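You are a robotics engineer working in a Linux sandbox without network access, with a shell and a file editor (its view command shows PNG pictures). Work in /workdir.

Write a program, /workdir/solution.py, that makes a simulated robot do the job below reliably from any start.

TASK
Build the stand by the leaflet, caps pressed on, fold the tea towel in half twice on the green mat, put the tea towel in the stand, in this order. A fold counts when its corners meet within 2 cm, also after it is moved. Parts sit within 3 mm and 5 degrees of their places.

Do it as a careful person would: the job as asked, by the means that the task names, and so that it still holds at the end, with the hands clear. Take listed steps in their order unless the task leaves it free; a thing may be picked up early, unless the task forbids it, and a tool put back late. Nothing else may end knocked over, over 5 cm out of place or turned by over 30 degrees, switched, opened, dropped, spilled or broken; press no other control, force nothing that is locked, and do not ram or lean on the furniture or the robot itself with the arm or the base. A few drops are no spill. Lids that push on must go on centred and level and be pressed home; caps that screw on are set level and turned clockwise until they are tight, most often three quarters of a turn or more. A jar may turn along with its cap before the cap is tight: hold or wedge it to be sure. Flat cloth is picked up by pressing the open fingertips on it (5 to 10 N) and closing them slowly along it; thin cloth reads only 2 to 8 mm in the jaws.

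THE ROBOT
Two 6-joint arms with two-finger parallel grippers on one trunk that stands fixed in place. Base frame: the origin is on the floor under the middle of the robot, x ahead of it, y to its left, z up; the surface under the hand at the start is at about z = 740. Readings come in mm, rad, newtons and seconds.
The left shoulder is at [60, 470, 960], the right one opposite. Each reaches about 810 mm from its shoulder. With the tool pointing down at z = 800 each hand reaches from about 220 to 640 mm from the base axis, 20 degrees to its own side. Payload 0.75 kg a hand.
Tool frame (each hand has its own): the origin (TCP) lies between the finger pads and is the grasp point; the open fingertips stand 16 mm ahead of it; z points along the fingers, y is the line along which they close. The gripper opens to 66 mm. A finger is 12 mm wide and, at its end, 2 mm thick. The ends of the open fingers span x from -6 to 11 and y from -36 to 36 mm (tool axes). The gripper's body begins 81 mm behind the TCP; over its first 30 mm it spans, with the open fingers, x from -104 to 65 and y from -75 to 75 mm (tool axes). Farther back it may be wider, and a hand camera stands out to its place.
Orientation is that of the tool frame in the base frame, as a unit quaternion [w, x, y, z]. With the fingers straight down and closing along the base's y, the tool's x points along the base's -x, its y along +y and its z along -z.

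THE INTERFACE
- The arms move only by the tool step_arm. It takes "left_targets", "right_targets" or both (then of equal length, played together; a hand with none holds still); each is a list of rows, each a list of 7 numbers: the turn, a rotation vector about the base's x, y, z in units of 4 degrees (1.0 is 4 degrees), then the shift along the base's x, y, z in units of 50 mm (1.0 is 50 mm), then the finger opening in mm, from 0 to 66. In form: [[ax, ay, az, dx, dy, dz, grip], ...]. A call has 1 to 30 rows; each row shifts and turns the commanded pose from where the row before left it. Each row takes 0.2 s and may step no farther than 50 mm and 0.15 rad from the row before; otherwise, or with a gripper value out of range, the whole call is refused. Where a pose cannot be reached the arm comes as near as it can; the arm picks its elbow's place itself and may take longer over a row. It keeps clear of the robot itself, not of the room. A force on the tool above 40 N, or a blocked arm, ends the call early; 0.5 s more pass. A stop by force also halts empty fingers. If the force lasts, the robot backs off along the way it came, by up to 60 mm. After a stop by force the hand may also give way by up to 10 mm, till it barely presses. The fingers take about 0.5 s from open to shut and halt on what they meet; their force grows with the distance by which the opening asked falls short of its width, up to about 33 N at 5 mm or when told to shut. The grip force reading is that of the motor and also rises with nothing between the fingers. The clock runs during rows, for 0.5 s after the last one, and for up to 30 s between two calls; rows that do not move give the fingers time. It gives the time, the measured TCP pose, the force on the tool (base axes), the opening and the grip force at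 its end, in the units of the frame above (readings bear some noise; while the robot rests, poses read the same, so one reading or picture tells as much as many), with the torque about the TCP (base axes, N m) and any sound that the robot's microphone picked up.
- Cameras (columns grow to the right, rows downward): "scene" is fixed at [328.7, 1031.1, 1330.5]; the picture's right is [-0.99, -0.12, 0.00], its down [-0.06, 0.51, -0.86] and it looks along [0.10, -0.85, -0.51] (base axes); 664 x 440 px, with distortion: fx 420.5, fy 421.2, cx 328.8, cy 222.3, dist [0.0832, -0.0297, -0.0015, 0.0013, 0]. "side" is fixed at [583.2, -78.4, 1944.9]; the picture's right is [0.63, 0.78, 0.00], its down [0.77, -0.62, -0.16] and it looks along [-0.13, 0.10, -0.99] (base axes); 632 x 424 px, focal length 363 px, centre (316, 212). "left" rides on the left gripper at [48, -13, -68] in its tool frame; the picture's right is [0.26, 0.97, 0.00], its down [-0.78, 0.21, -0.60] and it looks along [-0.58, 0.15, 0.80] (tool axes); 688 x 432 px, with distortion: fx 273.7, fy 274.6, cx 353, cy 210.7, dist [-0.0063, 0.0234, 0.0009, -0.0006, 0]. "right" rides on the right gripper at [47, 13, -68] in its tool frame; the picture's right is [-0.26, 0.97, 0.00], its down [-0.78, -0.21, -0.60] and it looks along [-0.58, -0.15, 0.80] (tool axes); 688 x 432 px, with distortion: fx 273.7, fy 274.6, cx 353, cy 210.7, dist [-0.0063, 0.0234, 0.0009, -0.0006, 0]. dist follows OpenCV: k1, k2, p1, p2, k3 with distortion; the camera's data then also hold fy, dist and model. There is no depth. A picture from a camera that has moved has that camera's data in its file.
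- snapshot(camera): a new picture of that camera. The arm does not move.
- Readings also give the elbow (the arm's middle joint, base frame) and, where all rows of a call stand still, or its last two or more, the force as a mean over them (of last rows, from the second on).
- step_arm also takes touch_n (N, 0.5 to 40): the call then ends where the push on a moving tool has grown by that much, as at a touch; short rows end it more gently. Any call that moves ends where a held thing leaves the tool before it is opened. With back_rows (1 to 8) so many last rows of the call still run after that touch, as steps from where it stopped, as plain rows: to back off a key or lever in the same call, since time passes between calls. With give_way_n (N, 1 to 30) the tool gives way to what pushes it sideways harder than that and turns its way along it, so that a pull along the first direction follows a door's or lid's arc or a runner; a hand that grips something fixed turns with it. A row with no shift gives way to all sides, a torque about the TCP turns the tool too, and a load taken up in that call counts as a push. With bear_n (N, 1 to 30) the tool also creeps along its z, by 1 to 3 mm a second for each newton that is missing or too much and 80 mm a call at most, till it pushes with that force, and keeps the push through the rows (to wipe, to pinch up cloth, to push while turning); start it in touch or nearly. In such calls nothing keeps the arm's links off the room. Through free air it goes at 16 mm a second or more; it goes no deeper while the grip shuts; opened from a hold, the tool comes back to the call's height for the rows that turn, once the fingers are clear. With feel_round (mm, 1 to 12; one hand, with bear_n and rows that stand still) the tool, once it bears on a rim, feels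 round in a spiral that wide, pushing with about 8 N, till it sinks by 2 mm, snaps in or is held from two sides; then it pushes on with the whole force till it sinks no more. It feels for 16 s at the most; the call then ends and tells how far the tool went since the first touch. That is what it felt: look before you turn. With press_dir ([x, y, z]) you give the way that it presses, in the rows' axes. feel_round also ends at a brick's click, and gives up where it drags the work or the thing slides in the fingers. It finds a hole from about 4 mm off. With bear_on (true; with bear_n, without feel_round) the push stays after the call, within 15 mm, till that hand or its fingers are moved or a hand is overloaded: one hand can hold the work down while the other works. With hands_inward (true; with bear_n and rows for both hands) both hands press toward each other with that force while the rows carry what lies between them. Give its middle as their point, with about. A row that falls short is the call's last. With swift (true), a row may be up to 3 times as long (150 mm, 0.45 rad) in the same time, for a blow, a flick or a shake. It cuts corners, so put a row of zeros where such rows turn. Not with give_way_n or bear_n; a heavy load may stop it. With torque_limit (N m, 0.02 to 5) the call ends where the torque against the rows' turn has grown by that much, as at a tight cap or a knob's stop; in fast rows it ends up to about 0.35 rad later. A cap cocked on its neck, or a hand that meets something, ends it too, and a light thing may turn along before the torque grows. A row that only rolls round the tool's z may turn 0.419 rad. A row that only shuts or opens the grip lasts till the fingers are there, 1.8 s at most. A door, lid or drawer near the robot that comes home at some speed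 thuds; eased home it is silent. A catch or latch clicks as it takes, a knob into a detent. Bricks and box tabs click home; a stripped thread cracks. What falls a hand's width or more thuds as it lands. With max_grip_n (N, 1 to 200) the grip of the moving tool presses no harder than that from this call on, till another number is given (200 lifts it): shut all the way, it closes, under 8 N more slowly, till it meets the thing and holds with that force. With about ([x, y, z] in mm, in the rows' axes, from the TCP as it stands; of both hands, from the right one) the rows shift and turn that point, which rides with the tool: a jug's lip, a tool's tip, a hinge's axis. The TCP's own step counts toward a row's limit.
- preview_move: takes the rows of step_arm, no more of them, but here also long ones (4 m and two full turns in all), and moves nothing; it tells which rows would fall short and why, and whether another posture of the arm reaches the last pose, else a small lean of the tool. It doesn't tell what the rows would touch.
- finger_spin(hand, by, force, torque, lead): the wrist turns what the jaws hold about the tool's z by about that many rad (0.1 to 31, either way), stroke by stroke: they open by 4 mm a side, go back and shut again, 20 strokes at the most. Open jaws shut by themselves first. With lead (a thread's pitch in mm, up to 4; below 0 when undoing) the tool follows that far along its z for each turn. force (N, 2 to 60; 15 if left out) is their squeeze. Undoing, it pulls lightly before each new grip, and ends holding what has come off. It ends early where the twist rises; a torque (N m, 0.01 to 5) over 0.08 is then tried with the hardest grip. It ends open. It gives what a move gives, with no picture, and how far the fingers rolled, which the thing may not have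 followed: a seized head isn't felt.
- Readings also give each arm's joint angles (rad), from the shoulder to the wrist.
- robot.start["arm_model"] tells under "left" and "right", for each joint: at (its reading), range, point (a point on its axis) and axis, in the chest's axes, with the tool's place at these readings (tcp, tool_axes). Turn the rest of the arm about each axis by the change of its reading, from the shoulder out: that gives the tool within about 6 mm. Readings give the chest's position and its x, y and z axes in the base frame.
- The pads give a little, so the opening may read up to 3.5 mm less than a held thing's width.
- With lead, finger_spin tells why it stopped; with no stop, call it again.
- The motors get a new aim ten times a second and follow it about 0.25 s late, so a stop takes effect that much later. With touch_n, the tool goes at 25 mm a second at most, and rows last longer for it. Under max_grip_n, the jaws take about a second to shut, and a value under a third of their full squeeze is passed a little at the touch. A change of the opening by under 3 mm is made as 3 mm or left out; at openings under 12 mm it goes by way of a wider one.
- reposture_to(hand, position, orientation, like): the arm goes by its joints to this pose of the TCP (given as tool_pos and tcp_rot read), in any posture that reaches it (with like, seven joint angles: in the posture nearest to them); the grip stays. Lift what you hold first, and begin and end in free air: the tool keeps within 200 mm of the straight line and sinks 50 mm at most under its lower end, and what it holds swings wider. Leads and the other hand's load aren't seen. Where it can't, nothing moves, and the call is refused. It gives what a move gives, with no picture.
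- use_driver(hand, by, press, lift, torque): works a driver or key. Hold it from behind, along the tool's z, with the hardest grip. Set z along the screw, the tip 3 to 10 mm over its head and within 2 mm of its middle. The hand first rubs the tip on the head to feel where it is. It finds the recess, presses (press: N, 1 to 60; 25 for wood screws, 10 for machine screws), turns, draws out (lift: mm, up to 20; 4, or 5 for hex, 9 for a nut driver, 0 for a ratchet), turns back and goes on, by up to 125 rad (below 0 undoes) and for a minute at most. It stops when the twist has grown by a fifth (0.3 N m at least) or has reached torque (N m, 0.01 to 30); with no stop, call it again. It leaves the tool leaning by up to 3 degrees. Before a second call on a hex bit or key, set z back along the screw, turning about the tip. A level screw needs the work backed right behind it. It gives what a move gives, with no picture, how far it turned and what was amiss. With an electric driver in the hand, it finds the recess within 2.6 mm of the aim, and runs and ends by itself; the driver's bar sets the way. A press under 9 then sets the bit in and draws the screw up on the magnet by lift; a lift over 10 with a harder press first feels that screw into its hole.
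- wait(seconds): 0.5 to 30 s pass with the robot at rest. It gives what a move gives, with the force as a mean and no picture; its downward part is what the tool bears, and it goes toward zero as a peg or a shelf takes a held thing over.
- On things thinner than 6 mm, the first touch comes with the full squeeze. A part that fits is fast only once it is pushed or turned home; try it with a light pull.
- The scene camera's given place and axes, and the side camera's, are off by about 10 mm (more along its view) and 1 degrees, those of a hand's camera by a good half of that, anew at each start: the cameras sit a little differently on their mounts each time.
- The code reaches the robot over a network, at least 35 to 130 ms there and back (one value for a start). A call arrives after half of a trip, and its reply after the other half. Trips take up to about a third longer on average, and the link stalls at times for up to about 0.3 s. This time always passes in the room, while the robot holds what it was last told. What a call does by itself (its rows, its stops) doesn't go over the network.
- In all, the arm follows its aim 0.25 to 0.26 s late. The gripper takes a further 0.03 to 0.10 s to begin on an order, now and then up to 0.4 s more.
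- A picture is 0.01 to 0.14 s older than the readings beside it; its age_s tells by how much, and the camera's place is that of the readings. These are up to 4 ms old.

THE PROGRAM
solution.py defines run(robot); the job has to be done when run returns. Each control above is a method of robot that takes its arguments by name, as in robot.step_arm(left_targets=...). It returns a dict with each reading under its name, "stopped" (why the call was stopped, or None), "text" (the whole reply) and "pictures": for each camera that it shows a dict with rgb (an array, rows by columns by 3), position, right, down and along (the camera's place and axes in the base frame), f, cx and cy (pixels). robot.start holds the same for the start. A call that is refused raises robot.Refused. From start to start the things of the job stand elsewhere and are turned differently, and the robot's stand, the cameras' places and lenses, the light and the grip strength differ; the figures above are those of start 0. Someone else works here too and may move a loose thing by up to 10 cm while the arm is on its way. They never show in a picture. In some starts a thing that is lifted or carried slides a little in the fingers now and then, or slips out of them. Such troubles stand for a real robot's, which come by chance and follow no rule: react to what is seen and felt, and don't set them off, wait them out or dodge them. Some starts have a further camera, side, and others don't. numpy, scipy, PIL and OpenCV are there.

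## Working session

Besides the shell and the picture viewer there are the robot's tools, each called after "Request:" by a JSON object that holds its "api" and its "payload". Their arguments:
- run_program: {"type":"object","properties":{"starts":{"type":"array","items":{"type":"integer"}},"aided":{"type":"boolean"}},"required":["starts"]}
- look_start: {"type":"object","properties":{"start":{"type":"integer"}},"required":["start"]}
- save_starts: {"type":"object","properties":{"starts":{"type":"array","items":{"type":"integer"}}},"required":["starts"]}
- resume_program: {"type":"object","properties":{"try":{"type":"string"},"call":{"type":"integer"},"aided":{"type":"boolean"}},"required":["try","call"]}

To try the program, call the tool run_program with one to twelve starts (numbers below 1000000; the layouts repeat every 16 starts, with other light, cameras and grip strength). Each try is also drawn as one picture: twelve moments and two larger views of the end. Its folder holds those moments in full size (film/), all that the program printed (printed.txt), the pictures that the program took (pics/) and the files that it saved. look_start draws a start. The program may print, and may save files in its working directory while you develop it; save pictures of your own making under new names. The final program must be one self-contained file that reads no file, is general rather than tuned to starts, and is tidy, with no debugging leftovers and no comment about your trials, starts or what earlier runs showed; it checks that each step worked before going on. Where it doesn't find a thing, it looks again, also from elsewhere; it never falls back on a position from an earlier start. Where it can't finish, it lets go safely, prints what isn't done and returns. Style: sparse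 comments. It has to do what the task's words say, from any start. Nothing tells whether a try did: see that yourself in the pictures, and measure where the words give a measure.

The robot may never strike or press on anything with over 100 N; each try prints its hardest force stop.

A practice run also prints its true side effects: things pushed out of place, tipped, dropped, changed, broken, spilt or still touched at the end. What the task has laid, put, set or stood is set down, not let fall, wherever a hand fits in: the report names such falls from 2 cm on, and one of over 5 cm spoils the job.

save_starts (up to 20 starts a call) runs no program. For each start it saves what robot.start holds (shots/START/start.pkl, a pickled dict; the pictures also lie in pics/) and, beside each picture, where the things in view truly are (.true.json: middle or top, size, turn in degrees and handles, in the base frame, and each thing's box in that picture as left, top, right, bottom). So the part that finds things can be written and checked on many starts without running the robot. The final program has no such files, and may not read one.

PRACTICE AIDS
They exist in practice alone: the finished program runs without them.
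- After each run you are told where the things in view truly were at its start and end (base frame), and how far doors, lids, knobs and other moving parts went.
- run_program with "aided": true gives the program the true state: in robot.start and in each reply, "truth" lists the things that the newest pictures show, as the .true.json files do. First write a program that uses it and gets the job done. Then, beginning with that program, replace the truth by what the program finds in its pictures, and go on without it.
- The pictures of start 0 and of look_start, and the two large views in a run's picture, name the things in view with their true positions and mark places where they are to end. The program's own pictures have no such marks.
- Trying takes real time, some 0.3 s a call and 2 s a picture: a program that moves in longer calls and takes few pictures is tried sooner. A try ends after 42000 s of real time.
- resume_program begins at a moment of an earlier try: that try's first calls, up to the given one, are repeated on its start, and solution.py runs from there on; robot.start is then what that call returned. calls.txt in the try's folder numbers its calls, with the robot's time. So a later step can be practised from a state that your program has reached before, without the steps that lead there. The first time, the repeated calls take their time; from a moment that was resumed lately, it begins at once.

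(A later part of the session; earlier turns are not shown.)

View /workdir/view/b.png

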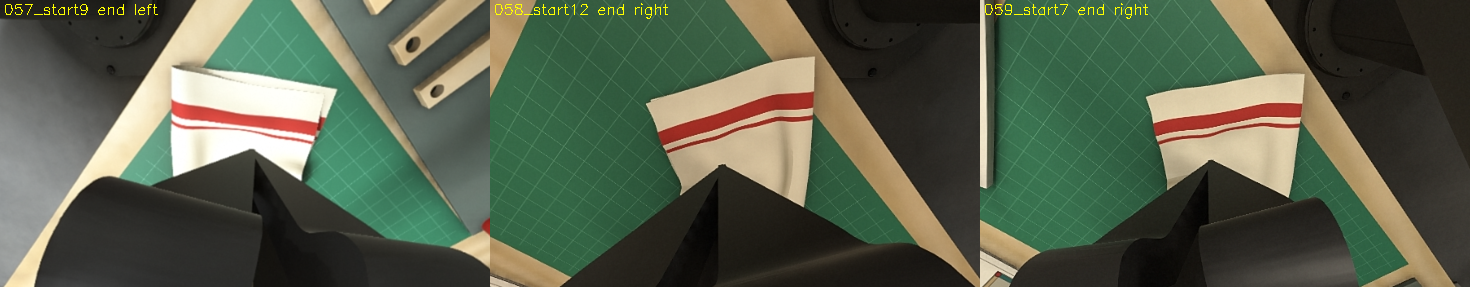

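View /workdir/view/a.png

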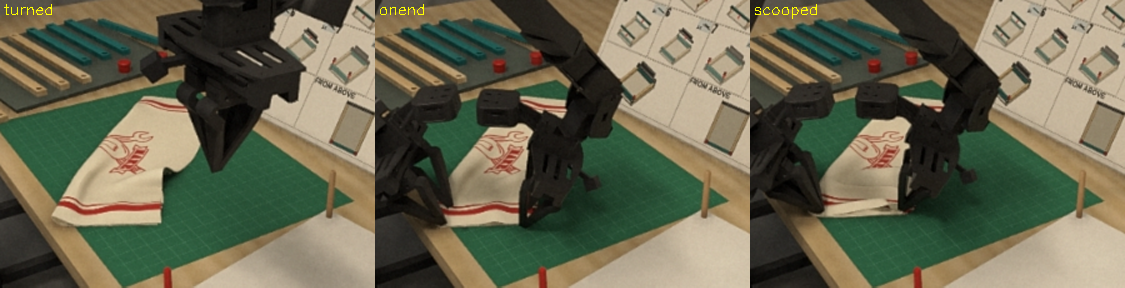

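```bash
cd /workdir/dev && cat > t35.py <<'EOF'
from lib import *
import re
ims=[]
for r,src,side in (('057_start9','045_start9',1),('058_start12','044_start12',-1),('059_start7','045_start7',-1)):
    s=[s for s in shots(r,tint=False) if s.tag=='end'][0]; s.arm.tint=tints(src)[s.arm.name]
    mat=find_mat(shots(src,'cal'))
    l=[l for l in open(rundir(r)+'/log.txt') if l.startswith('END')][0]
    v=[float(x) for x in re.findall(r'-?\d+\.?\d*',l)]
    corner=frame(v[:3],rz(rad(v[3]))); end=corner@frame([0,side*HALF_WIDTH,0])
    view=ClothView([s],mat); im=s.rgb.copy()
    for sd in (-side,side):
        c,share=view.corner(end@frame([0,sd*HALF_WIDTH,0]),sd,(40,40),30,15)
        print(r,'lead' if sd!=side else 'rear',xyy(inverse(end)@c),round(share,2)); dots(im,s.project(c[:3,3]),(0,0,255),2)
        dots(im,s.project(apply(end,[6,sd*54,0])),(255,0,255),2)
    ims.append(im[:220,200:500])
grid(ims,cols=3,scale=1.6)
EOF
python3 t35.py
```

```text
057_start9 lead [ -1.54 -67.46   0.    -1.5 ] 0.91
057_start9 rear [-5.15 74.12  0.    4.5 ] 0.75
058_start12 lead [-2.54 67.43  0.    1.5 ] 0.86
058_start12 rear [  4.05 -71.84   0.    -4.5 ] 0.91
059_start7 lead [ 0.5 65.5  0.   0. ] 0.84
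059_start7 rear [ -2.24 -75.35   0.    -4.5 ] 0.89
```

```bash
cd /workdir/dev && ./lg.sh "PINCH|span" 044 045 | grep -v Trouble; cat > t36.py <<'EOF'
from lib import *
for r in ('057_start9','058_start12'):
    print(r,[(e[2],e[3],e[7]) for e in records(r,'shot')])
EOF
python3 t36.py; grep -h "grip_width" ../runs/058_start12/calls.txt | head -3; head -c 600 ../runs/058_start12/calls.txt; tail -3 ../runs/058_start12/calls.txt | cut -c1-300
```

```text
== 044_start0
PINCH left 0.0 2.5 [-6.8  7.4  8.6] [5.65 6.11 5.74]
PINCH right 7.5 2.2 [-3.9 -5.   8.3] [ 8.45 -6.1   5.53]
span 301.11 2.5 2.2
== 044_start12
PINCH left 20.0 3.6 [-5.4  7.1  8.4] [8.75 6.67 8.04]
PINCH right 0.0 2.9 [-5.8 -6.   6.6] [ 3.85 -8.84  3.91]
span 301.33 2.3 2.9
== 044_start5
PINCH left 40.0 2.4 [-3.8  7.4  8.9] [6.61 4.7  8.06]
PINCH right 0.0 8.6 [-5.4 -6.1  9.7] [ 6.26 -8.08  6.52]
span 299.55 2.4 2.4
== 044_start9
PINCH left 0.0 2.7 [-6.2  7.9  9.8] [7.87 6.35 7.61]
PINCH right 7.5 2.4 [-6.3 -7.6  7.8] [ 6.79 -8.66  7.94]
span 299.99 2.4 2.4
== 045_start0
   STOP stopped in row 19 (right hand): the held thing left the tool; the commanded pose is now the measured one []
== 045_start2
PINCH left 5.0 4.2 [-6.9  7.5  9.2] [6.58 4.37 7.07]
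PINCH right 0.0 4.3 [-6.8 -7.   9.3] [ 5.49 -7.8   7.1 ]
span 299.47 2.3 2.3
== 045_start7
PINCH left 25.0 2.7 [-4.8  7.2  6.9] [5.87 5.13 6.94]
PINCH right 0.0 2.7 [-4.6 -5.1 10. ] [ 6.26 -6.5   5.9 ]
span 301.06 2.7 2.7
== 045_start9
PINCH left 0.0 2.7 [-5.8  6.8  9.1] [6.26 6.19 7.63]
PINCH right 5.0 2.7 [-4.8 -5.7  8.5] [ 8.92 -8.78  7.86]
span 300.03 2.7 2.7
057_start9 [('end', 'left', 0.0), ('far', 'left', 2.1), ('far', 'right', 2.1), ('far', 'left', 2.1), ('far', 'right', 2.1), ('folded', 'right', 66.0)]
058_start12 [('end', 'right', 0.0)]
1 2.0 s reposture_to
2 3.6 s reposture_to
3 7.6 s step_arm
4 7.7 s snapshot
5 10.5 s step_arm
6 10.5 s snapshot
7 13.1 s step_arm
8 13.2 s snapshot
9 17.0 s step_arm
10 17.1 s snapshot
11 20.0 s step_arm
12 20.1 s snapshot
13 23.1 s step_arm
14 23.1 s snapshot
15 25.9 s step_arm
16 25.9 s snapshot
17 29.8 s step_arm
18 29.8 s snapshot
19 32.0 s step_arm
20 32.1 s snapshot
21 35.1 s step_arm
22 38.8 s step_arm
23 38.9 s snapshot
24 41.7 s step_arm
25 41.8 s snapshot
26 44.4 s step_arm
27 44.4 s snapshot
28 48.2 s step_arm
29 48.3 s snapshot
30 51.1 s step_arm
31 51.2 s snapshot
32 54.1 s step_a172 278.2 s step_arm
173 279.0 s reposture_to
174 279.8 s reposture_to
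```

```bash
cd /workdir && python3 - <<'EOF'
p='src/b_arm.py'; s=open(p).read()
old=s[s.index("    def pushing(self, q, force):"):s.index("    def natural_heading")]
new='''    def torques(self, q, force):
        """The joint torques, in N m, with which the fingertips exert a force."""
        tip = apply(self.fk(q), TIP * UP)
        return np.array([(apply(self.fk(q + 1e-3 * joint), TIP * UP) - tip) @ force for joint in np.eye(6)])

    def pushing(self, q, force):
        """The aim with which the arm stands at q and pushes straight down with that force."""
        torque = self.torques(q, -force * UP)
        return q + GIVE * torque - self.lag(q, np.clip(torque, -1, 1))

'''
s=s.replace(old,new)
old=s[s.index("    def follow(self, paths"):s.index("    @staticmethod\n    def within_limits")]
new='''    @staticmethod
    def eased(paths, speed):
        """The places on the paths, counted in poses, of rows that ease in and out."""
        spans = np.max([[max(norm((b - a)[:3, 3]), 270 * norm(turn_of(b @ inverse(a))), 1e-3)
                         for a, b in zip(path, path[1:])] for path in paths], axis=0)
        marks, steps = np.r_[0, np.cumsum(spans)], []
        while sum(steps) < marks[-1]:
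            steps.insert(0, min(0.2 * speed, 6.0 * 2 ** min(len(steps), 4)))
        if len(steps) > 3:
            steps = [steps[0] / 2] + steps
        return np.interp(np.cumsum(steps) / sum(steps) * marks[-1], marks, np.arange(len(marks)))

    def follow(self, paths, speed=180.0, pressing=False, push=None, **options):
        """Moves along {arm: [pose, ...]} together, at no speed a row to each pose; push is a force to exert on the way."""
        paths = {arm: [arm.goal] + path for arm, path in paths.items()}
        count = len(next(iter(paths.values())))
        places = self.eased(paths.values(), speed) if speed else range(1, count)
        aims, slacks = {}, {}
        for arm, path in paths.items():
            aims[arm] = []
            last, slack = arm.reading_for(path[0]), arm.slack
            for place in places:
                k = min(int(place), count - 2)
                pose = blend(path[k], path[k + 1], place - k)
                q = arm.reading_for(pose)
                if arm.margin(pose) < min(-0.06, arm.margin(path[0]) - 0.01) or abs(q[5] - last[5]) > 1:
                    raise Trouble(f'the {arm.name} arm cannot reach {pose[:3, 3].round()}')
                torque = np.zeros(6) if push is None else arm.torques(q, push)
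                slack = np.clip(slack + (q - last) / rad(0.1), -1, 1)
                slack[1:3] = np.where(np.abs(torque) > 0.3, np.sign(torque), slack)[1:3]
                if pressing:
                    slack[1] = max(slack[1], 0.3)
                last = q
                aims[arm].append(q + GIVE * torque - arm.lag(q, slack))
            slacks[arm] = slack
        aims = self.within_limits(aims)
        for arm, path in paths.items():
            arm.goal, arm.slack = path[-1], slacks[arm]
        return self.send(aims, **options)

'''
s=s.replace(old,new)
open(p,'w').write(s)

p='src/h_towel.py'; s=open(p).read()
old=s[s.index("    def slide(self"):s.index("    def fold_across")]
new='''    def slide(self, start, end, spots):
        """Presses the fingertips on spots of the towel, {arm: spot}, and takes it from one level pose to another."""
        def poses(height, *shares):
            return {arm: [over(arm, apply(blend(start, end, share), spot) + height * UP, 0) for share in shares]
                    for arm, spot in spots.items()}

        for arm in spots:
            self.travel(arm, *poses(45, 0)[arm], *poses(14, 0)[arm], opening=0)
        self.move_together(poses(2, 0), speed=30, push=-2 * UP)
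        self.move_together(poses(2, 0.25, 0.5, 0.75, 1), speed=50, push=-P['slide'] * UP)
        lags = {arm: at_height(apply(arm.goal, TIP * UP) - tips(arm), 0) for arm in spots}
        self.move_together({arm: [shifted(arm.goal, lag)] for arm, lag in lags.items()}, speed=50, push=-P['slide'] * UP)
        say('   slide', *lags.values(), *[tips(arm) - apply(end, spot) for arm, spot in spots.items()])  #dev
        self.move_together({arm: [raised(arm.pose, 15)] + poses(70, 1)[arm] for arm in spots}, speed=80)
        for arm in spots:
            self.rest(arm)

    def measure_end(self, arm, guess):
        """The end of the folded towel near guess, with x pointing out of it, and half its width."""
        for _ in range(2):
            spot = apply(guess, [-15, 0, 0])
            view = self.cloth([self.look(arm, spot, arm.natural_heading(spot), 230, 13, 12, 'end')])
            found = [view.corner(guess @ frame([0, side * HALF_WIDTH, 0]), side, (45, 45), 45, 18) for side in (1, -1)]
            (first, second), share = (corner[:3, 3] for corner, _ in found), min(share for _, share in found)
            say('END', arm.name, first, second, float(norm(first - second)), float(deg(bearing(first - second))) - 90, float(share)); peek(self, 'end')  #dev
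            if share > 0.5 and abs(norm(first - second) / 2 - HALF_WIDTH) < 12:
                return frame((first + second) / 2, rz(bearing(first - second) - np.pi / 2)), norm(first - second) / 2
        raise Trouble('an end of the towel is not where it was')

    def scoop(self, hands, inward, opening, layers):
        """Gathers all layers at an edge: one finger pins them and the other sweeps in along the mat.

        hands is {arm: (spot on the edge, heading, pitch)}.
        """
        def poses(widths, height=0.0):
            tilts = [spin(np.cross(inward, UP) * min(np.arctan2(P['layer'] * layers, width), rad(P['tilt']))) for width in widths]
            return {arm: [frame(spot + (opening - width - P['outside']) * inward + (height - 1) * UP, tilt)
                          @ tip_pose(width / 2 * inward, heading, pitch) for width, tilt in zip(widths, tilts)]
                    for arm, (spot, heading, pitch) in hands.items()}

        for arm in hands:
            self.travel(arm, leaned(arm, *poses([opening], 50)[arm], margin=0), *poses([opening], 25)[arm], opening=opening)
        self.move_together(poses([opening], 9), speed=60)
        self.settle(*hands, within=2)
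        self.move_together(poses([opening]), speed=30)
        self.move_together(poses([opening] * 2), speed=0, push=-P['force'] * UP)
        say('   on end', *[np.r_[tips(arm) - apply(arm.goal, TIP * UP), deg(turn_of(arm.pose @ inverse(arm.goal)) @ np.cross(inward, UP))] for arm in hands]); peek(self, 'onend')  #dev
        widths = np.linspace(opening, 0, int(opening / 4) + 1)[1:]
        self.follow(poses(widths), speed=0, push=P['force'] * (P['mu'] * inward - UP), grips=dict.fromkeys(hands, 0))
        self.send({arm: [arm.aim] * 2 for arm in hands})
        say('SCOOP', *[np.r_[arm.opening, arm.force, tips(arm) - apply(arm.goal, TIP * UP)] for arm in hands]); peek(self, 'scooped')  #dev
        self.move_together(poses([0], 15), speed=60)
        say('   lifted', *[arm.opening for arm in hands]); peek(self, 'up')  #dev
        for arm in hands:
            if arm.opening < 1:
                raise Trouble(f'the {arm.name} hand missed the towel')

'''
s=s.replace(old,new)
s=s.replace("depth=7.5, ","force=7, mu=0.4, outside=7, layer=1.45, tilt=13, slide=4, ")
old=s[s.index("        turned = frame([self.mat[0, 3] - 8"):s.index("        def heading(arm, at):")]
new='''        lane = 12 if side > 0 else max(-45, apply(self.stand, STAND_BOX[0])[:, 1].max() + 225)
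        turned = frame([self.mat[0, 3] - 8, lane, CLOTH], rz(side * rad(46)))
        self.slide(edge @ frame([-HALF_WIDTH, 0, 0]), turned, {arm: [-20 * (arm is lead), arm.side * 168, 0] for arm in self.arms})
        peek(self, 'turned')  #dev
        near, half = self.measure_end(lead, turned @ frame([0, side * TOWEL[1], 0], rz(side * np.pi / 2)))
        near = near @ HALF_TURN
        pitches = {arm: rad(P['pitch2l'] if arm is lead else P['pitch2']) for arm in self.arms}
        hem, aside = P['hem2'], half - P['aside2']

'''
s=s.replace(old,new)
s=s.replace("far = corner @ frame([0, -side * HALF_WIDTH, 0])","far = corner @ frame([0, -side * half, 0])")
s=s.replace("view.corner(far @ frame([0, side * HALF_WIDTH, 0])","view.corner(far @ frame([0, side * half, 0])")
s=s.replace("HALF_WIDTH = 66.0","HALF_WIDTH = 68.0")
open(p,'w').write(s)
EOF
python3 dev/build.py dev/devtools.py dev/e29.py
```

```text
(no output)
```

Request:
{"api": "resume_program", "payload": {"try": "044_start12", "call": 144, "aided": true}}

```text
start 12: the program ran to its end; ended at 261 s after 18 calls; force stops 0; side effects: none; picture: runs/060_start12/film.png
truly, at the start (base frame, mm): stand middle [481.0, -457.0, 779.0], turned -79.0 degrees; long slat middle [315.0, 302.0, 745.0], turned 96.0 degrees; long slat middle [391.0, 348.0, 754.0], turned -82.0 degrees; long slat middle [434.0, 354.0, 754.0], turned -82.0 degrees; long slat middle [476.0, 360.0, 754.0], turned -82.0 degrees; short slat middle [513.0, 406.0, 754.0], turned -82.0 degrees; short slat middle [555.0, 412.0, 754.0], turned -82.0 degrees; short slat middle [597.0, 418.0, 754.0], turned -82.0 degrees; short slat middle [680.0, 393.0, 751.0], turned -69.0 degrees; price board middle [481.0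, -457.0, 778.0], turned -79.0 degrees; dowel cap middle [575.0, 238.0, 758.0], turned -51.0 degrees; dowel cap middle [651.0, 239.0, 758.0], turned 46.0 degrees; tea towel middle [481.0, -37.0, 741.0], its own corners [[408.0, 201.0, 757.0], [288.0, -178.0, 741.0], [550.0, -270.0, 741.0], [668.0, 111.0, 741.0]], 100% lying open; green mat top [485.0, -70.0, 740.0], turned -90.0 degrees; stand top [481.0, -457.0, 752.0], turned -79.0 degrees; slat board middle [497.0, 363.0, 744.0], turned -82.0 degrees
truly, at the end (base frame, mm): stand middle [481.0, -457.0, 779.0], turned -79.0 degrees; long slat middle [315.0, 302.0, 745.0], turned 96.0 degrees; long slat middle [391.0, 348.0, 754.0], turned -82.0 degrees; long slat middle [434.0, 354.0, 754.0], turned -82.0 degrees; long slat middle [476.0, 360.0, 754.0], turned -82.0 degrees; short slat middle [513.0, 406.0, 754.0], turned -82.0 degrees; short slat middle [555.0, 412.0, 754.0], turned -82.0 degrees; short slat middle [597.0, 418.0, 754.0], turned -82.0 degrees; short slat middle [680.0, 393.0, 751.0], turned -69.0 degrees; price board middle [514.0, -644.0, 766.0], turned -169.0 degrees; dowel cap middle [575.0, 238.0, 758.0], turned -51.0 degrees; dowel cap middle [651.0, 239.0, 758.0], turned 46.0 degrees; tea towel middle [466.0, -52.0, 744.0], its own corners [[652.0, 34.0, 743.0], [399.0, -216.0, 741.0], [393.0, -221.0, 741.0], [651.0, 25.0, 743.0]], 49% lying open; green mat top [485.0, -70.0, 740.0], turned -90.0 degrees; stand top [481.0, -457.0, 752.0], turned -79.0 degrees
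```

```bash
cd /workdir/dev && grep -v shot ../runs/060_start12/log.txt | cut -c1-200 | tail -n +2; python3 t30.py 060_start12 start,end,onend,far end,folded
```

```text
PEEK 4 start [[446,184,743],[456,-215,741],[460,-214,742],[451,179,743]] gaps [5,-5,0] [4,1,1]
   slide [2.24 5.77 0.  ] [-0.6  11.07  0.  ] [-1.97 -5.92  6.37] [ 0.34 -0.11 -0.42]
PEEK 13 turned [[652,34,743],[399,-216,741],[393,-221,741],[651,25,743]] gaps [-1,-9,0] [-6,-5,0]
END right [ 385.21 -226.4   741.  ] [ 279.94 -158.03  741.  ] 125.52 -123.0 0.86
PEEK 16 end [[652,34,743],[399,-216,741],[393,-221,741],[651,25,743]] gaps [-1,-9,0] [-6,-5,0]
   STOP None ['left hand out of reach, approached as far as the arm can: row 17 (row 17: the arm would meet the other arm; short by 4.0 mm and 0.0 rad)']
Traceback (most recent call last):
  File "solution.py", line 1869, in run
    end, side = job.fold_across(edge)
                ~~~~~~~~~~~~~~~^^^^^^
  File "solution.py", line 1745, in fold_across
    self.scoop({arm: (apply(near, [0, arm.side * aside, 0]), heading(arm, near), pitches[arm]) for arm in self.arms},
    ~~~~~~~~~~^^^^^^^^^^^^^^^^^^^^^^^^^^^^^^^^^^^^^^^^^^^^^^^^^^^^^^^^^^^^^^^^^^^^^^^^^^^^^^^^^^^^^^^^^^^^^^^^^^^^^^^
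  File "solution.py", line 1705, in scoop
    self.travel(arm, leaned(arm, *poses([opening], 50)[arm], margin=0), *poses([opening], 25)[arm], opening=opening)
    ~~~~~~~~~~~^^^^^^^^^^^^^^^^^^^^^^^^^^^^^^^^^^^^^^^^^^^^^^^^^^^^^^^^^^^^^^^^^^^^^^^^^^^^^^^^^^^^^^^^^^^^^^^^^^^^^
  File "solution.py", line 1111, in travel
    self.move(arm, *over, *poses)
    ~~~~~~~~~^^^^^^^^^^^^^^^^^^^^
  File "solution.py", line 340, in move
    self.move_together({arm: path[1:]}, speed)
    ~~~~~~~~~~~~~~~~~~^^^^^^^^^^^^^^^^^^^^^^^^
  File "solution.py", line 346, in move_together
    self.resync(arm, arm.pose)
    ~~~~~~~~~~~^^^^^^^^^^^^^^^
  File "solution.py", line 253, in resync
    self.note(self.robot.reposture_to(hand=arm.name, position=aim[:3, 3].tolist(), orientation=[w, x, y, z]))
              ~~~~~~~~~~~~~~~~~~~~~~~^^^^^^^^^^^^^^^^^^^^^^^^^^^^^^^^^^^^^^^^^^^^^^^^^^^^^^^^^^^^^^^^^^^^^^^
Refused: it found no way there; nothing moved
```

```bash
cd /workdir && python3 - <<'EOF'
p='src/h_towel.py'; s=open(p).read()
old=s[s.index("    def slide(self"):s.index("    def measure_end")]
new='''    def slide(self, start, end, spots):
        """Presses the fingertips on spots of the towel, {arm: spot}, and takes it, taut, from one level pose to another."""
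        middle = np.mean(list(spots.values()), axis=0)

        def poses(height, *shares):
            return {arm: [over(arm, apply(blend(start, end, share), spot + P['taut'] * (share > 0) * unit(spot - middle)) + height * UP, 0)
                          for share in shares] for arm, spot in spots.items()}

        for arm in spots:
            self.travel(arm, *poses(45, 0)[arm], *poses(14, 0)[arm], opening=0)
        self.move_together(poses(2, 0), speed=30)
        self.move_together(poses(2, 0.05, 0.25, 0.5, 0.75, 1), speed=50, push=-P['slide'] * UP)
        say('   slide', *[tips(arm) - apply(end, spot) for arm, spot in spots.items()], float(norm(tips(self.left) - tips(self.right))))  #dev
        for arm in spots:
            arm.goal = arm.pose
        self.move_together({arm: [raised(arm.pose, 15), leaned(arm, raised(arm.pose, 70))] for arm in spots}, speed=80)
        for arm in spots:
            self.rest(arm)

'''
s=s.replace(old,new)
s=s.replace("slide=4, ","slide=4, taut=7, ")
s=s.replace("{arm: [-20 * (arm is lead), arm.side * 168, 0] for arm in self.arms}","{arm: np.array([0, arm.side * 165, 0]) for arm in self.arms}")
s=s.replace("pitches = {arm: rad(P['pitch2l'] if arm is lead else P['pitch2']) for arm in self.arms}","pitches = {lead: rad(P['pitch2l']), rear: rad(P['pitch2'])}")
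s=s.replace("lead = self.left if side > 0 else self.right","lead, rear = self.arms[::side]")
s=s.replace("heading(arm, near), pitches[arm]) for arm in self.arms},","heading(arm, near), pitch) for arm, pitch in pitches.items()},")
open(p,'w').write(s)
EOF
python3 dev/build.py dev/devtools.py dev/e29.py
```

```text
(no output)
```

Request:
{"api": "resume_program", "payload": {"try": "044_start12", "call": 144, "aided": true}}

```text
start 12: the program ran to its end; ended at 269 s after 20 calls; force stops 0; side effects: tea towel is still touched; picture: runs/061_start12/film.png
truly, at the start (base frame, mm): stand middle [481.0, -457.0, 779.0], turned -79.0 degrees; long slat middle [315.0, 302.0, 745.0], turned 96.0 degrees; long slat middle [391.0, 348.0, 754.0], turned -82.0 degrees; long slat middle [434.0, 354.0, 754.0], turned -82.0 degrees; long slat middle [476.0, 360.0, 754.0], turned -82.0 degrees; short slat middle [513.0, 406.0, 754.0], turned -82.0 degrees; short slat middle [555.0, 412.0, 754.0], turned -82.0 degrees; short slat middle [597.0, 418.0, 754.0], turned -82.0 degrees; short slat middle [680.0, 393.0, 751.0], turned -69.0 degrees; price board middle [481.0, -457.0, 778.0], turned -79.0 degrees; dowel cap middle [575.0, 238.0, 758.0], turned -51.0 degrees; dowel cap middle [651.0, 239.0, 758.0], turned 46.0 degrees; tea towel middle [481.0, -37.0, 741.0], its own corners [[408.0, 201.0, 757.0], [288.0, -178.0, 741.0], [550.0, -270.0, 741.0], [668.0, 111.0, 741.0]], 100% lying open; green mat top [485.0, -70.0, 740.0], turned -90.0 degrees; stand top [481.0, -457.0, 752.0], turned -79.0 degrees; slat board middle [497.0, 363.0, 744.0], turned -82.0 degrees
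truly, at the end (base frame, mm): stand middle [481.0, -457.0, 779.0], turned -79.0 degrees; long slat middle [315.0, 302.0, 745.0], turned 96.0 degrees; long slat middle [391.0, 348.0, 754.0], turned -82.0 degrees; long slat middle [434.0, 354.0, 754.0], turned -82.0 degrees; long slat middle [476.0, 360.0, 754.0], turned -82.0 degrees; short slat middle [513.0, 406.0, 754.0], turned -82.0 degrees; short slat middle [555.0, 412.0, 754.0], turned -82.0 degrees; short slat middle [597.0, 418.0, 754.0], turned -82.0 degrees; short slat middle [680.0, 393.0, 751.0], turned -69.0 degrees; price board middle [514.0, -644.0, 766.0], turned -169.0 degrees; dowel cap middle [575.0, 238.0, 758.0], turned -51.0 degrees; dowel cap middle [651.0, 239.0, 758.0], turned 46.0 degrees; tea towel middle [472.0, -60.0, 743.0], its own corners [[657.0, 44.0, 743.0], [389.0, -237.0, 741.0], [397.0, -239.0, 741.0], [656.0, 35.0, 743.0]], 51% lying open; green mat top [485.0, -70.0, 740.0], turned -90.0 degrees; stand top [481.0, -457.0, 752.0], turned -79.0 degrees; stand leaflet middle [792.0, -97.0, 873.0], turned -82.0 degrees
```

```bash
cd /workdir/dev && grep -v shot ../runs/061_start12/log.txt | cut -c1-200 | tail -n +2; python3 t30.py 061_start12 start,end,onend,far end,folded
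```

```text
PEEK 4 start [[446,184,743],[456,-215,741],[460,-214,742],[451,179,743]] gaps [5,-5,0] [4,1,1]
   slide [-1.26 -4.62  6.29] [ -5.58 -14.2   -0.21] 339.85
PEEK 12 turned [[657,44,743],[388,-237,741],[393,-239,742],[656,35,743]] gaps [-1,-9,0] [5,-2,1]
END right [ 385.41 -246.4   741.  ] [ 277.6  -162.14  741.  ] 136.83 -128.01 0.79
PEEK 15 end [[657,44,743],[388,-237,741],[393,-239,742],[656,35,743]] gaps [-1,-9,0] [5,-2,1]
      settle [ 2.38  1.51  2.19  0.   -0.33 -0.23] [-0.29  0.43  2.09  0.18  0.04 -0.3 ]
      settle [-0.88  0.93  0.23  0.29  0.12  0.29] [-0.45  0.36 -1.22  0.32  0.38  0.11]
Traceback (most recent call last):
  File "solution.py", line 1871, in run
    end, side = job.fold_across(edge)
                ~~~~~~~~~~~~~~~^^^^^^
  File "solution.py", line 1747, in fold_across
    self.scoop({arm: (apply(near, [0, arm.side * aside, 0]), heading(arm, near), pitch) for arm, pitch in pitches.items()},
    ~~~~~~~~~~^^^^^^^^^^^^^^^^^^^^^^^^^^^^^^^^^^^^^^^^^^^^^^^^^^^^^^^^^^^^^^^^^^^^^^^^^^^^^^^^^^^^^^^^^^^^^^^^^^^^^^^^^^^^^
  File "solution.py", line 1710, in scoop
    self.move_together(poses([opening]), speed=30)
    ~~~~~~~~~~~~~~~~~~^^^^^^^^^^^^^^^^^^^^^^^^^^^^
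  File "solution.py", line 343, in move_together
    stopped = self.follow(paths, speed, **options)
  File "solution.py", line 302, in follow
    raise Trouble(f'the {arm.name} arm cannot reach {pose[:3, 3].round()}')
<run_path>.Trouble: the left arm cannot reach [ 292. -161.  759.]
```

```bash
cd /workdir/dev && cat > t31.py <<'EOF'
from lib import *
S=start(9)
L,R=Arm('left',S),Arm('right',S)
def pose(spot,inward,heading,pitch,width):
    tilt=spin(np.cross(inward,UP)*min(np.arctan2(2.9,width),rad(13)))
    return frame(spot+(36-width-7)*inward-UP,tilt)@tip_pose(width/2*inward,heading,pitch)
for x in (240,290):
  for d in (46,52):
    inward=toward(rad(d))
    for pitch,dh in ((32,0),(36,0),(40,0),(32,-12),(36,-12)):
        out=[]
        for y in (-110,-130,-150,-170):
            spot=np.array([x,y,741.])
            out.append(min(L.margin(pose(spot,inward,rad(d-90+dh),rad(pitch),w)) for w in (36,24,12,0)))
        print(x,d,pitch,dh,np.array(out))
EOF
python3 t31.py; cat > t37.py <<'EOF'
from lib import *
import json
for s in range(16):
    T=truth_things(s); m=[t for t in T if t['name']=='green mat'][0]['top']
    st=[t for t in T if t['name']=='stand' and 'centre' in t][0]
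    F=frame(st['centre'],rz(rad(st['yaw']+90))); c=apply(F,[[143,113,0],[-143,113,0]])[:,:2]
    b=[t for t in T if t['name']=='slat board']
    tr=''
    if b:
        b=b[0]; G=frame(b['centre'],rz(rad(b['yaw']))); tr=(b['size'],apply(G,[[b['size'][0]/2,k*b['size'][1]/2,0] for k in (-1,1)])[:,:2].round().tolist())
    print(s,m[:2],'stand edge',c.round().tolist(),tr)
EOF
python3 t37.py
```

```text
240 46 32 0 [ 0.23  0.17  0.09 -0.02]
240 46 36 0 [0.25 0.19 0.12 0.03]
240 46 40 0 [0.26 0.21 0.14 0.06]
240 46 32 -12 [0.28 0.21 0.14 0.05]
240 46 36 -12 [0.26 0.24 0.18 0.1 ]
240 52 32 0 [ 0.21  0.13  0.04 -0.09]
240 52 36 0 [ 0.22  0.16  0.08 -0.03]
240 52 40 0 [0.23 0.17 0.1  0.01]
240 52 32 -12 [0.26 0.19 0.12 0.02]
240 52 36 -12 [0.28 0.22 0.15 0.07]
290 46 32 0 [ 0.2   0.13  0.04 -0.09]
290 46 36 0 [ 0.22  0.16  0.08 -0.02]
290 46 40 0 [0.24 0.18 0.11 0.02]
290 46 32 -12 [ 0.24  0.17  0.09 -0.01]
290 46 36 -12 [0.25 0.2  0.13 0.05]
290 52 32 0 [ 0.17  0.09 -0.01 -0.21]
290 52 36 0 [ 0.19  0.12  0.04 -0.09]
290 52 40 0 [ 0.21  0.14  0.07 -0.03]
290 52 32 -12 [ 0.22  0.15  0.06 -0.05]
290 52 36 -12 [0.25 0.18 0.11 0.01]
0 [485.0, 30.0] stand edge [[656.0, -252.0], [373.0, -212.0]] 
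1 [435.0, -70.0] stand edge [[555.0, -329.0], [269.0, -339.0]] 
2 [485.0, -70.0] stand edge [[650.0, -344.0], [364.0, -334.0]] ([320.0, 330.0, 9.0], [[315.0, 188.0], [645.0, 182.0]])
3 [435.0, 30.0] stand edge [[556.0, -213.0], [270.0, -193.0]] ([320.0, 330.0, 9.0], [[270.0, 285.0], [600.0, 285.0]])
4 [435.0, 30.0] stand edge [[581.0, -210.0], [295.0, -190.0]] ([320.0, 330.0, 9.0], [[277.0, 302.0], [606.0, 319.0]])
5 [485.0, -120.0] stand edge [[656.0, -393.0], [372.0, -358.0]] ([320.0, 330.0, 9.0], [[326.0, 154.0], [656.0, 160.0]])
6 [435.0, 30.0] stand edge [[542.0, -179.0], [265.0, -248.0]] 
7 [435.0, -120.0] stand edge [[545.0, -305.0], [276.0, -403.0]] ([320.0, 330.0, 9.0], [[270.0, 147.0], [600.0, 153.0]])
8 [435.0, -20.0] stand edge [[522.0, -229.0], [255.0, -332.0]] ([320.0, 330.0, 9.0], [[270.0, 235.0], [600.0, 235.0]])
9 [485.0, -20.0] stand edge [[615.0, -241.0], [336.0, -305.0]] ([320.0, 330.0, 9.0], [[315.0, 236.0], [644.0, 219.0]])
10 [435.0, -20.0] stand edge [[582.0, -294.0], [296.0, -299.0]] ([320.0, 330.0, 9.0], [[270.0, 235.0], [600.0, 235.0]])
11 [435.0, 30.0] stand edge [[593.0, -203.0], [307.0, -193.0]] ([320.0, 330.0, 9.0], [[319.0, 273.0], [644.0, 330.0]])
12 [485.0, -70.0] stand edge [[600.0, -319.0], [319.0, -373.0]] ([320.0, 330.0, 9.0], [[356.0, 182.0], [683.0, 228.0]])
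13 [435.0, 30.0] stand edge [[551.0, -228.0], [265.0, -233.0]] ([320.0, 330.0, 9.0], [[258.0, 318.0], [587.0, 301.0]])
14 [435.0, -20.0] stand edge [[545.0, -224.0], [264.0, -278.0]] ([320.0, 330.0, 9.0], [[293.0, 247.0], [623.0, 247.0]])
15 [485.0, 30.0] stand edge [[675.0, -320.0], [412.0, -208.0]] 
```

```bash
cd /workdir && python3 - <<'EOF'
p='src/f_hand.py'; s=open(p).read()
s=s.replace("        if arm.margin(option) > margin:\n            return option","        if arm.margin(option) > margin or arm.ik(option)[4] < JOINT_LOW[4] + margin:\n            return option")
open(p,'w').write(s)
p='src/h_towel.py'; s=open(p).read()
s=s.replace("""        lane = 12 if side > 0 else max(-45, apply(self.stand, STAND_BOX[0])[:, 1].max() + 225)
        turned = frame([self.mat[0, 3] - 8, lane, CLOTH], rz(side * rad(46)))""","""        turned = frame([self.mat[0, 3] - 6, 8 if side > 0 else -20, CLOTH], rz(side * rad(46)))""")
s=s.replace("pitch2=32,","pitch2=34,")
open(p,'w').write(s)
EOF
python3 dev/build.py dev/devtools.py dev/e29.py
```

```text
(no output)
```

Request:
{"api": "resume_program", "payload": {"try": "044_start12", "call": 144, "aided": true}}

```text
start 12: the program ran to its end; ended at 312 s after 52 calls; force stops 0; side effects: none; picture: runs/062_start12/film.png
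truly, at the start (base frame, mm): stand middle [481.0, -457.0, 779.0], turned -79.0 degrees; long slat middle [315.0, 302.0, 745.0], turned 96.0 degrees; long slat middle [391.0, 348.0, 754.0], turned -82.0 degrees; long slat middle [434.0, 354.0, 754.0], turned -82.0 degrees; long slat middle [476.0, 360.0, 754.0], turned -82.0 degrees; short slat middle [513.0, 406.0, 754.0], turned -82.0 degrees; short slat middle [555.0, 412.0, 754.0], turned -82.0 degrees; short slat middle [597.0, 418.0, 754.0], turned -82.0 degrees; short slat middle [680.0, 393.0, 751.0], turned -69.0 degrees; price board middle [481.0, -457.0, 778.0], turned -79.0 degrees; dowel cap middle [575.0, 238.0, 758.0], turned -51.0 degrees; dowel cap middle [651.0, 239.0, 758.0], turned 46.0 degrees; tea towel middle [481.0, -37.0, 741.0], its own corners [[408.0, 201.0, 757.0], [288.0, -178.0, 741.0], [550.0, -270.0, 741.0], [668.0, 111.0, 741.0]], 100% lying open; green mat top [485.0, -70.0, 740.0], turned -90.0 degrees; stand top [481.0, -457.0, 752.0], turned -79.0 degrees; slat board middle [497.0, 363.0, 744.0], turned -82.0 degrees
truly, at the end (base frame, mm): stand middle [481.0, -457.0, 779.0], turned -79.0 degrees; long slat middle [315.0, 302.0, 745.0], turned 96.0 degrees; long slat middle [391.0, 348.0, 754.0], turned -82.0 degrees; long slat middle [434.0, 354.0, 754.0], turned -82.0 degrees; long slat middle [476.0, 360.0, 754.0], turned -82.0 degrees; short slat middle [513.0, 406.0, 754.0], turned -82.0 degrees; short slat middle [555.0, 412.0, 754.0], turned -82.0 degrees; short slat middle [597.0, 418.0, 754.0], turned -82.0 degrees; short slat middle [680.0, 393.0, 751.0], turned -69.0 degrees; price board middle [514.0, -644.0, 766.0], turned -169.0 degrees; dowel cap middle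 [575.0, 238.0, 758.0], turned -51.0 degrees; dowel cap middle [651.0, 239.0, 758.0], turned 46.0 degrees; tea towel middle [406.0, -98.0, 748.0], its own corners [[533.0, -93.0, 747.0], [314.0, -63.0, 742.0], [528.0, -94.0, 760.0], [530.0, -101.0, 746.0]], 30% lying open; green mat top [485.0, -70.0, 740.0], turned -90.0 degrees; stand top [481.0, -457.0, 752.0], turned -79.0 degrees; slat board middle [497.0, 363.0, 744.0], turned -82.0 degrees
```

```bash
cd /workdir/dev && grep -v shot ../runs/062_start12/log.txt | cut -c1-200 | tail -n +2; python3 t30.py 062_start12 start,end,onend,far end,folded
```

```text
PEEK 4 start [[446,184,743],[456,-215,741],[460,-214,742],[451,179,743]] gaps [5,-5,0] [4,1,1]
   slide [-1.87 -5.81  5.5 ] [ -4.67 -14.64  -0.36] 338.23
PEEK 12 turned [[658,69,743],[389,-213,741],[381,-217,741],[657,59,743]] gaps [-1,-10,0] [-8,-4,0]
END right [ 376.33 -222.66  741.  ] [ 279.77 -139.96  741.  ] 127.14 -130.58 0.87
PEEK 15 end [[658,69,743],[389,-213,741],[381,-217,741],[657,59,743]] gaps [-1,-10,0] [-8,-4,0]
      settle [ 1.63  1.77  2.18  0.26 -0.28  0.1 ] [ 0.39  1.95 -1.72  0.6   0.05  0.08]
      settle [-1.78  0.53  0.16 -0.09  0.2   0.13] [ 0.5  -0.35 -0.3  -0.01 -0.11 -0.26]
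   on end [ 1.95 -1.17 -0.83  0.22] [-0.86 -0.32  0.3  -0.07]
PEEK 23 onend [[658,69,743],[389,-214,741],[382,-219,741],[657,59,743]] gaps [-1,-10,0] [-7,-5,0]
SCOOP [ 1.7  -4.4  -4.2  13.1   0.65  0.49  1.19] [  6.5   -2.    -7.9   13.   -13.65  -8.23   1.65]
PEEK 26 scooped [[652,65,743],[398,-196,740],[394,-193,756],[650,55,743]] gaps [-2,-10,0] [-4,3,16]
   lifted 1.7 1.7
PEEK 28 up [[652,65,743],[396,-201,741],[393,-194,768],[651,55,743]] gaps [-1,-10,0] [-3,7,27]
PEEK 30 lifted [[532,-92,743],[264,-92,870],[372,-216,1017],[527,-102,743]] gaps [-5,-10,0] [108,-124,147]
PEEK 35 far [[531,-92,743],[278,-89,757],[400,-183,903],[527,-103,743]] gaps [-4,-11,0] [122,-94,146]
FAR [ 533.29 -102.88  741.  ] -10.5 0.76 [ 193.08 -104.87    0.  ]
PEEK 39 far [[531,-92,743],[286,-82,741],[482,-129,802],[527,-103,743]] gaps [-4,-11,0] [196,-47,61]
FAR [ 529.79 -102.41  741.  ] -12.0 0.75 [ 191.15 -101.9     0.  ]
   pinned [-29.46  51.08   7.93  -0.45] [-27.67 -42.92   6.8   -4.16]
PEEK 42 laid [[532,-92,744],[312,-69,743],[506,-104,760],[528,-102,745]] gaps [-4,-10,1] [194,-35,17]
PEEK 45 opened [[532,-93,748],[315,-63,742],[514,-110,757],[529,-102,745]] gaps [-3,-9,-3] [199,-47,15]
PEEK 49 fold2 [[533,-93,747],[314,-63,742],[528,-94,760],[530,-101,746]] gaps [-3,-8,-1] [214,-31,18]
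FOLD2 [[8.0, 6.0, 6.0], [-147.0, 162.0, 1.0], [4.0, 8.0, 19.0], [1.0, 1.0, 5.0]]
FOLD2 done 52
```

View /workdir/view/a.png

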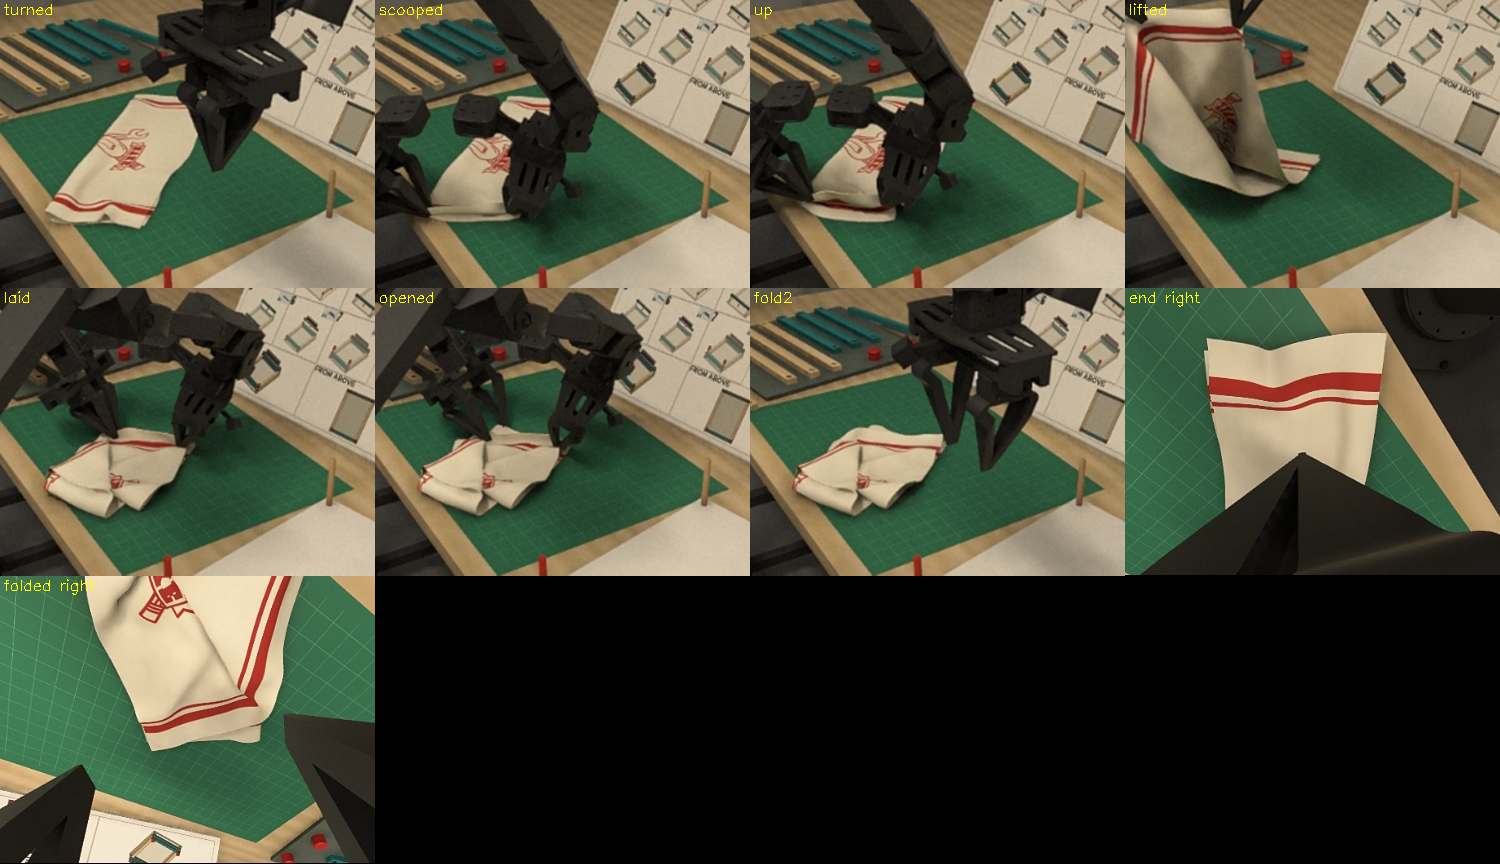

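```bash
cd /workdir && cat > dev/e30.py <<'EOF'
SOURCES = {12: '044_start12', 5: '044_start5', 9: '045_start9', 2: '045_start2', 7: '045_start7'}
def source():
    import os
    return SOURCES[int(os.path.basename(os.getcwd()).split('start')[1].split('_')[0])]
SETS = [(36, 1.0, 3.2, 7), (36, 0.5, 2, 10), (30, 1.0, 4, 10), (42, 1.2, 5, 10), (48, 1.2, 5, 10), (48, 1.45, 13, 10), (56, 1.2, 5, 10), (36, 1.2, 5, 14)]
def run(robot):
    try:
        job = resumed_cloth(Folder, robot, source())
        edge = [e for e in log_of(source()) if e[0] == 'edge'][-1][1]
        side = 1 if job.mat[1, 3] > -45 else -1
        lead, rear = job.arms[::side]
        turned = frame([job.mat[0, 3] - 6, 8 if side > 0 else -20, CLOTH], rz(side * rad(46)))
        job.slide(edge @ frame([-HALF_WIDTH, 0, 0]), turned, {arm: np.array([0, arm.side * 140, 0]) for arm in job.arms})
        peek(job, 'turned')
        out, half = job.measure_end(lead, turned @ frame([0, side * TOWEL[1], 0], rz(side * np.pi / 2)))
        near = out @ HALF_TURN
        job.rest(lead)
        k = [0, 3] if side > 0 else [1, 2]
        c0 = peek(job, 'ref')[k]
        c0 = apply(inverse(near), c0); ref = np.array([c0[:, 0].min(), side * (side * c0[:, 1]).max(), 0])
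        watch(job, rear, apply(near, [15, side * half, 8]), bearing(near[:, 0]) + side * np.pi / 2, 215, 52)
        for n, (w, layer, tilt, force) in enumerate(SETS):
            P.update(layer=layer, tilt=tilt, force=force)
            c = apply(inverse(near), peek(job, 'before%d' % n)[k]) - ref
            spot = apply(near, [c[:, 0].min(), side * (half - 12) + side * (side * c[:, 1]).min(), 0])
            heading, inward = bearing(near[:, 0]) - side * np.pi / 2, near[:3, 0]
            try:
                job.scoop({lead: (spot, heading, rad(28))}, inward, w, 2)
            except Trouble as t:
                say(t)
            d = apply(inverse(near), peek(job, 'up%d' % n)[k]) - apply(inverse(near), tips(lead))
            say('TRIAL', n, (w, layer, tilt, force), 'before', c.round().ravel(), 'open', lead.opening, 'from tips', d.round().ravel())
            at = spot + (w - 7) * inward
            job.move(lead, tip_pose(at + 3 * UP, heading, rad(28)), speed=40)
            job.follow({lead: [tip_pose(at - 25 * inward + 3 * UP, heading, rad(28))]}, speed=25, grips={lead: 50})
            job.move(lead, tip_pose(at - 25 * inward + 60 * UP, heading, rad(28)), speed=100)
        peek(job, 'last')
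    except Exception:
        say(traceback.format_exc())
EOF
python3 - <<'EOF'
p='/workdir/src/h_towel.py'; s=open(p).read()
s=s.replace(" for arm in hands]); peek(self, 'onend')  #dev"," for arm in hands])  #dev").replace("say('   lifted', *[arm.opening for arm in hands]); peek(self, 'up')  #dev","say('   lifted', *[arm.opening for arm in hands])  #dev")
open(p,'w').write(s)
EOF
python3 dev/build.py dev/devtools.py dev/e30.py
```

```text
(no output)
```

Request:
{"api": "resume_program", "payload": {"try": "044_start12", "call": 144, "aided": true}}

```text
start 12: the program ran to its end; ended at 415 s after 169 calls; force stops 0; side effects: none; picture: runs/063_start12/film.png
truly, at the start (base frame, mm): stand middle [481.0, -457.0, 779.0], turned -79.0 degrees; long slat middle [315.0, 302.0, 745.0], turned 96.0 degrees; long slat middle [391.0, 348.0, 754.0], turned -82.0 degrees; long slat middle [434.0, 354.0, 754.0], turned -82.0 degrees; long slat middle [476.0, 360.0, 754.0], turned -82.0 degrees; short slat middle [513.0, 406.0, 754.0], turned -82.0 degrees; short slat middle [555.0, 412.0, 754.0], turned -82.0 degrees; short slat middle [597.0, 418.0, 754.0], turned -82.0 degrees; short slat middle [680.0, 393.0, 751.0], turned -69.0 degrees; price board middle [481.0, -457.0, 778.0], turned -79.0 degrees; dowel cap middle [575.0, 238.0, 758.0], turned -51.0 degrees; dowel cap middle [651.0, 239.0, 758.0], turned 46.0 degrees; tea towel middle [481.0, -37.0, 741.0], its own corners [[408.0, 201.0, 757.0], [288.0, -178.0, 741.0], [550.0, -270.0, 741.0], [668.0, 111.0, 741.0]], 100% lying open; green mat top [485.0, -70.0, 740.0], turned -90.0 degrees; stand top [481.0, -457.0, 752.0], turned -79.0 degrees; slat board middle [497.0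, 363.0, 744.0], turned -82.0 degrees
truly, at the end (base frame, mm): stand middle [481.0, -457.0, 779.0], turned -79.0 degrees; long slat middle [315.0, 302.0, 745.0], turned 96.0 degrees; long slat middle [391.0, 348.0, 754.0], turned -82.0 degrees; long slat middle [434.0, 354.0, 754.0], turned -82.0 degrees; long slat middle [476.0, 360.0, 754.0], turned -82.0 degrees; short slat middle [513.0, 406.0, 754.0], turned -82.0 degrees; short slat middle [555.0, 412.0, 754.0], turned -82.0 degrees; short slat middle [597.0, 418.0, 754.0], turned -82.0 degrees; short slat middle [680.0, 393.0, 751.0], turned -69.0 degrees; price board middle [514.0, -644.0, 766.0], turned -169.0 degrees; dowel cap middle [575.0, 238.0, 758.0], turned -51.0 degrees; dowel cap middle [651.0, 239.0, 758.0], turned 46.0 degrees; tea towel middle [474.0, -51.0, 743.0], its own corners [[653.0, 63.0, 744.0], [411.0, -210.0, 741.0], [409.0, -222.0, 759.0], [652.0, 50.0, 742.0]], 51% lying open; green mat top [485.0, -70.0, 740.0], turned -90.0 degrees; stand top [481.0, -457.0, 752.0], turned -79.0 degrees; stand leaflet middle [792.0, -97.0, 873.0], turned -82.0 degrees
```

```bash
cd /workdir/dev && ./lg.sh "TRIAL|turned|SCOOP|on end" 063; cat > t38.py <<'EOF'
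from lib import *
pre=sys.argv[1].split(','); ims=[];lab=[]
for r in sys.argv[2:]:
    for e in records(r,'peek'):
        if e[2]!='scene' and any(e[1].startswith(p) for p in pre):
            ims.append(cv2.resize(e[3][0:125,270:440],None,fx=2.2,fy=2.2,interpolation=cv2.INTER_CUBIC)); lab.append(e[1])
grid(ims,cols=4,labels=lab)
EOF
python3 t38.py up 063_start12
```

```text
== 063_start12
PEEK 11 turned [[659,69,743],[397,-212,741],[402,-214,742],[658,60,743]] gaps [-1,-9,0] [5,-2,1]
   on end [-0.57  0.35 -0.8   0.26]
SCOOP [ 2.7  -3.5  -4.5  15.   -2.32 -4.65  0.86]
TRIAL 0 (36, 1.0, 3.2, 7) before [0. 5. 0. 1. 0. 1.] open 2.5 from tips [  7. -14.  -0.   8. -17.   5.]
   on end [ 0.48  1.07 -0.61  0.53]
SCOOP [11.6  -5.1  -6.8  20.2  -2.44 -4.54  0.72]
TRIAL 1 (36, 0.5, 2, 10) before [ 6. 13.  6.  9. -4.  9.] open 10.1 from tips [  6. -13.  11.   1. -36.  20.]
   on end [-2.97 -2.16 -0.87 -0.29]
SCOOP [ 6.7  -7.2  -6.6  18.8  -3.9  -3.89  0.77]
TRIAL 2 (30, 1.0, 4, 10) before [ 3. 10. 11.  0. -1. 12.] open 2.3 from tips [  7. -19.   3.   6. -20.  14.]
   on end [ 0.71  0.79 -0.96  0.43]
SCOOP [ 3.6  -6.5  -5.7  18.4  -2.89 -4.14  0.61]
TRIAL 3 (42, 1.2, 5, 10) before [ 1. 11.  6. -0.  2.  8.] open 2.7 from tips [  4. -17.  18.   7. -27.  28.]
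   on end [ 1.43  0.15 -1.02  0.41]
SCOOP [ 3.4  -5.6  -6.2  19.   -1.27 -6.02  0.64]
TRIAL 4 (48, 1.2, 5, 10) before [ 7.  0.  8.  2.  3. 18.] open 3.2 from tips [  6. -18.   5.   9. -33.  27.]
   on end [ 0.98  0.35 -1.07  0.49]
SCOOP [  9.3  -16.9  -17.8   29.6   -8.99 -14.14   0.27]
TRIAL 5 (48, 1.45, 13, 10) before [ 1.  5.  4.  9. -7. 19.] open 3.2 from tips [  7. -22.  -2.   5. -31.  28.]
   on end [-0.04 -0.12 -1.05  0.16]
SCOOP [ 8.2  -6.5  -7.1  17.8  -3.13 -4.62  0.49]
TRIAL 6 (56, 1.2, 5, 10) before [ 4.  1.  0.  2. -8. 18.] open 3.0 from tips [  6. -25.  -2.   6. -25.  44.]
   on end [-0.75 -1.12 -1.2   0.16]
SCOOP [ 8.   -7.1  -7.5  22.2  -2.19 -4.03  1.01]
TRIAL 7 (36, 1.2, 5, 14) before [ 17.  -3.   0. -11.  -2.  18.] open 3.0 from tips [  5. -26. -16.   8. -24.  17.]
```

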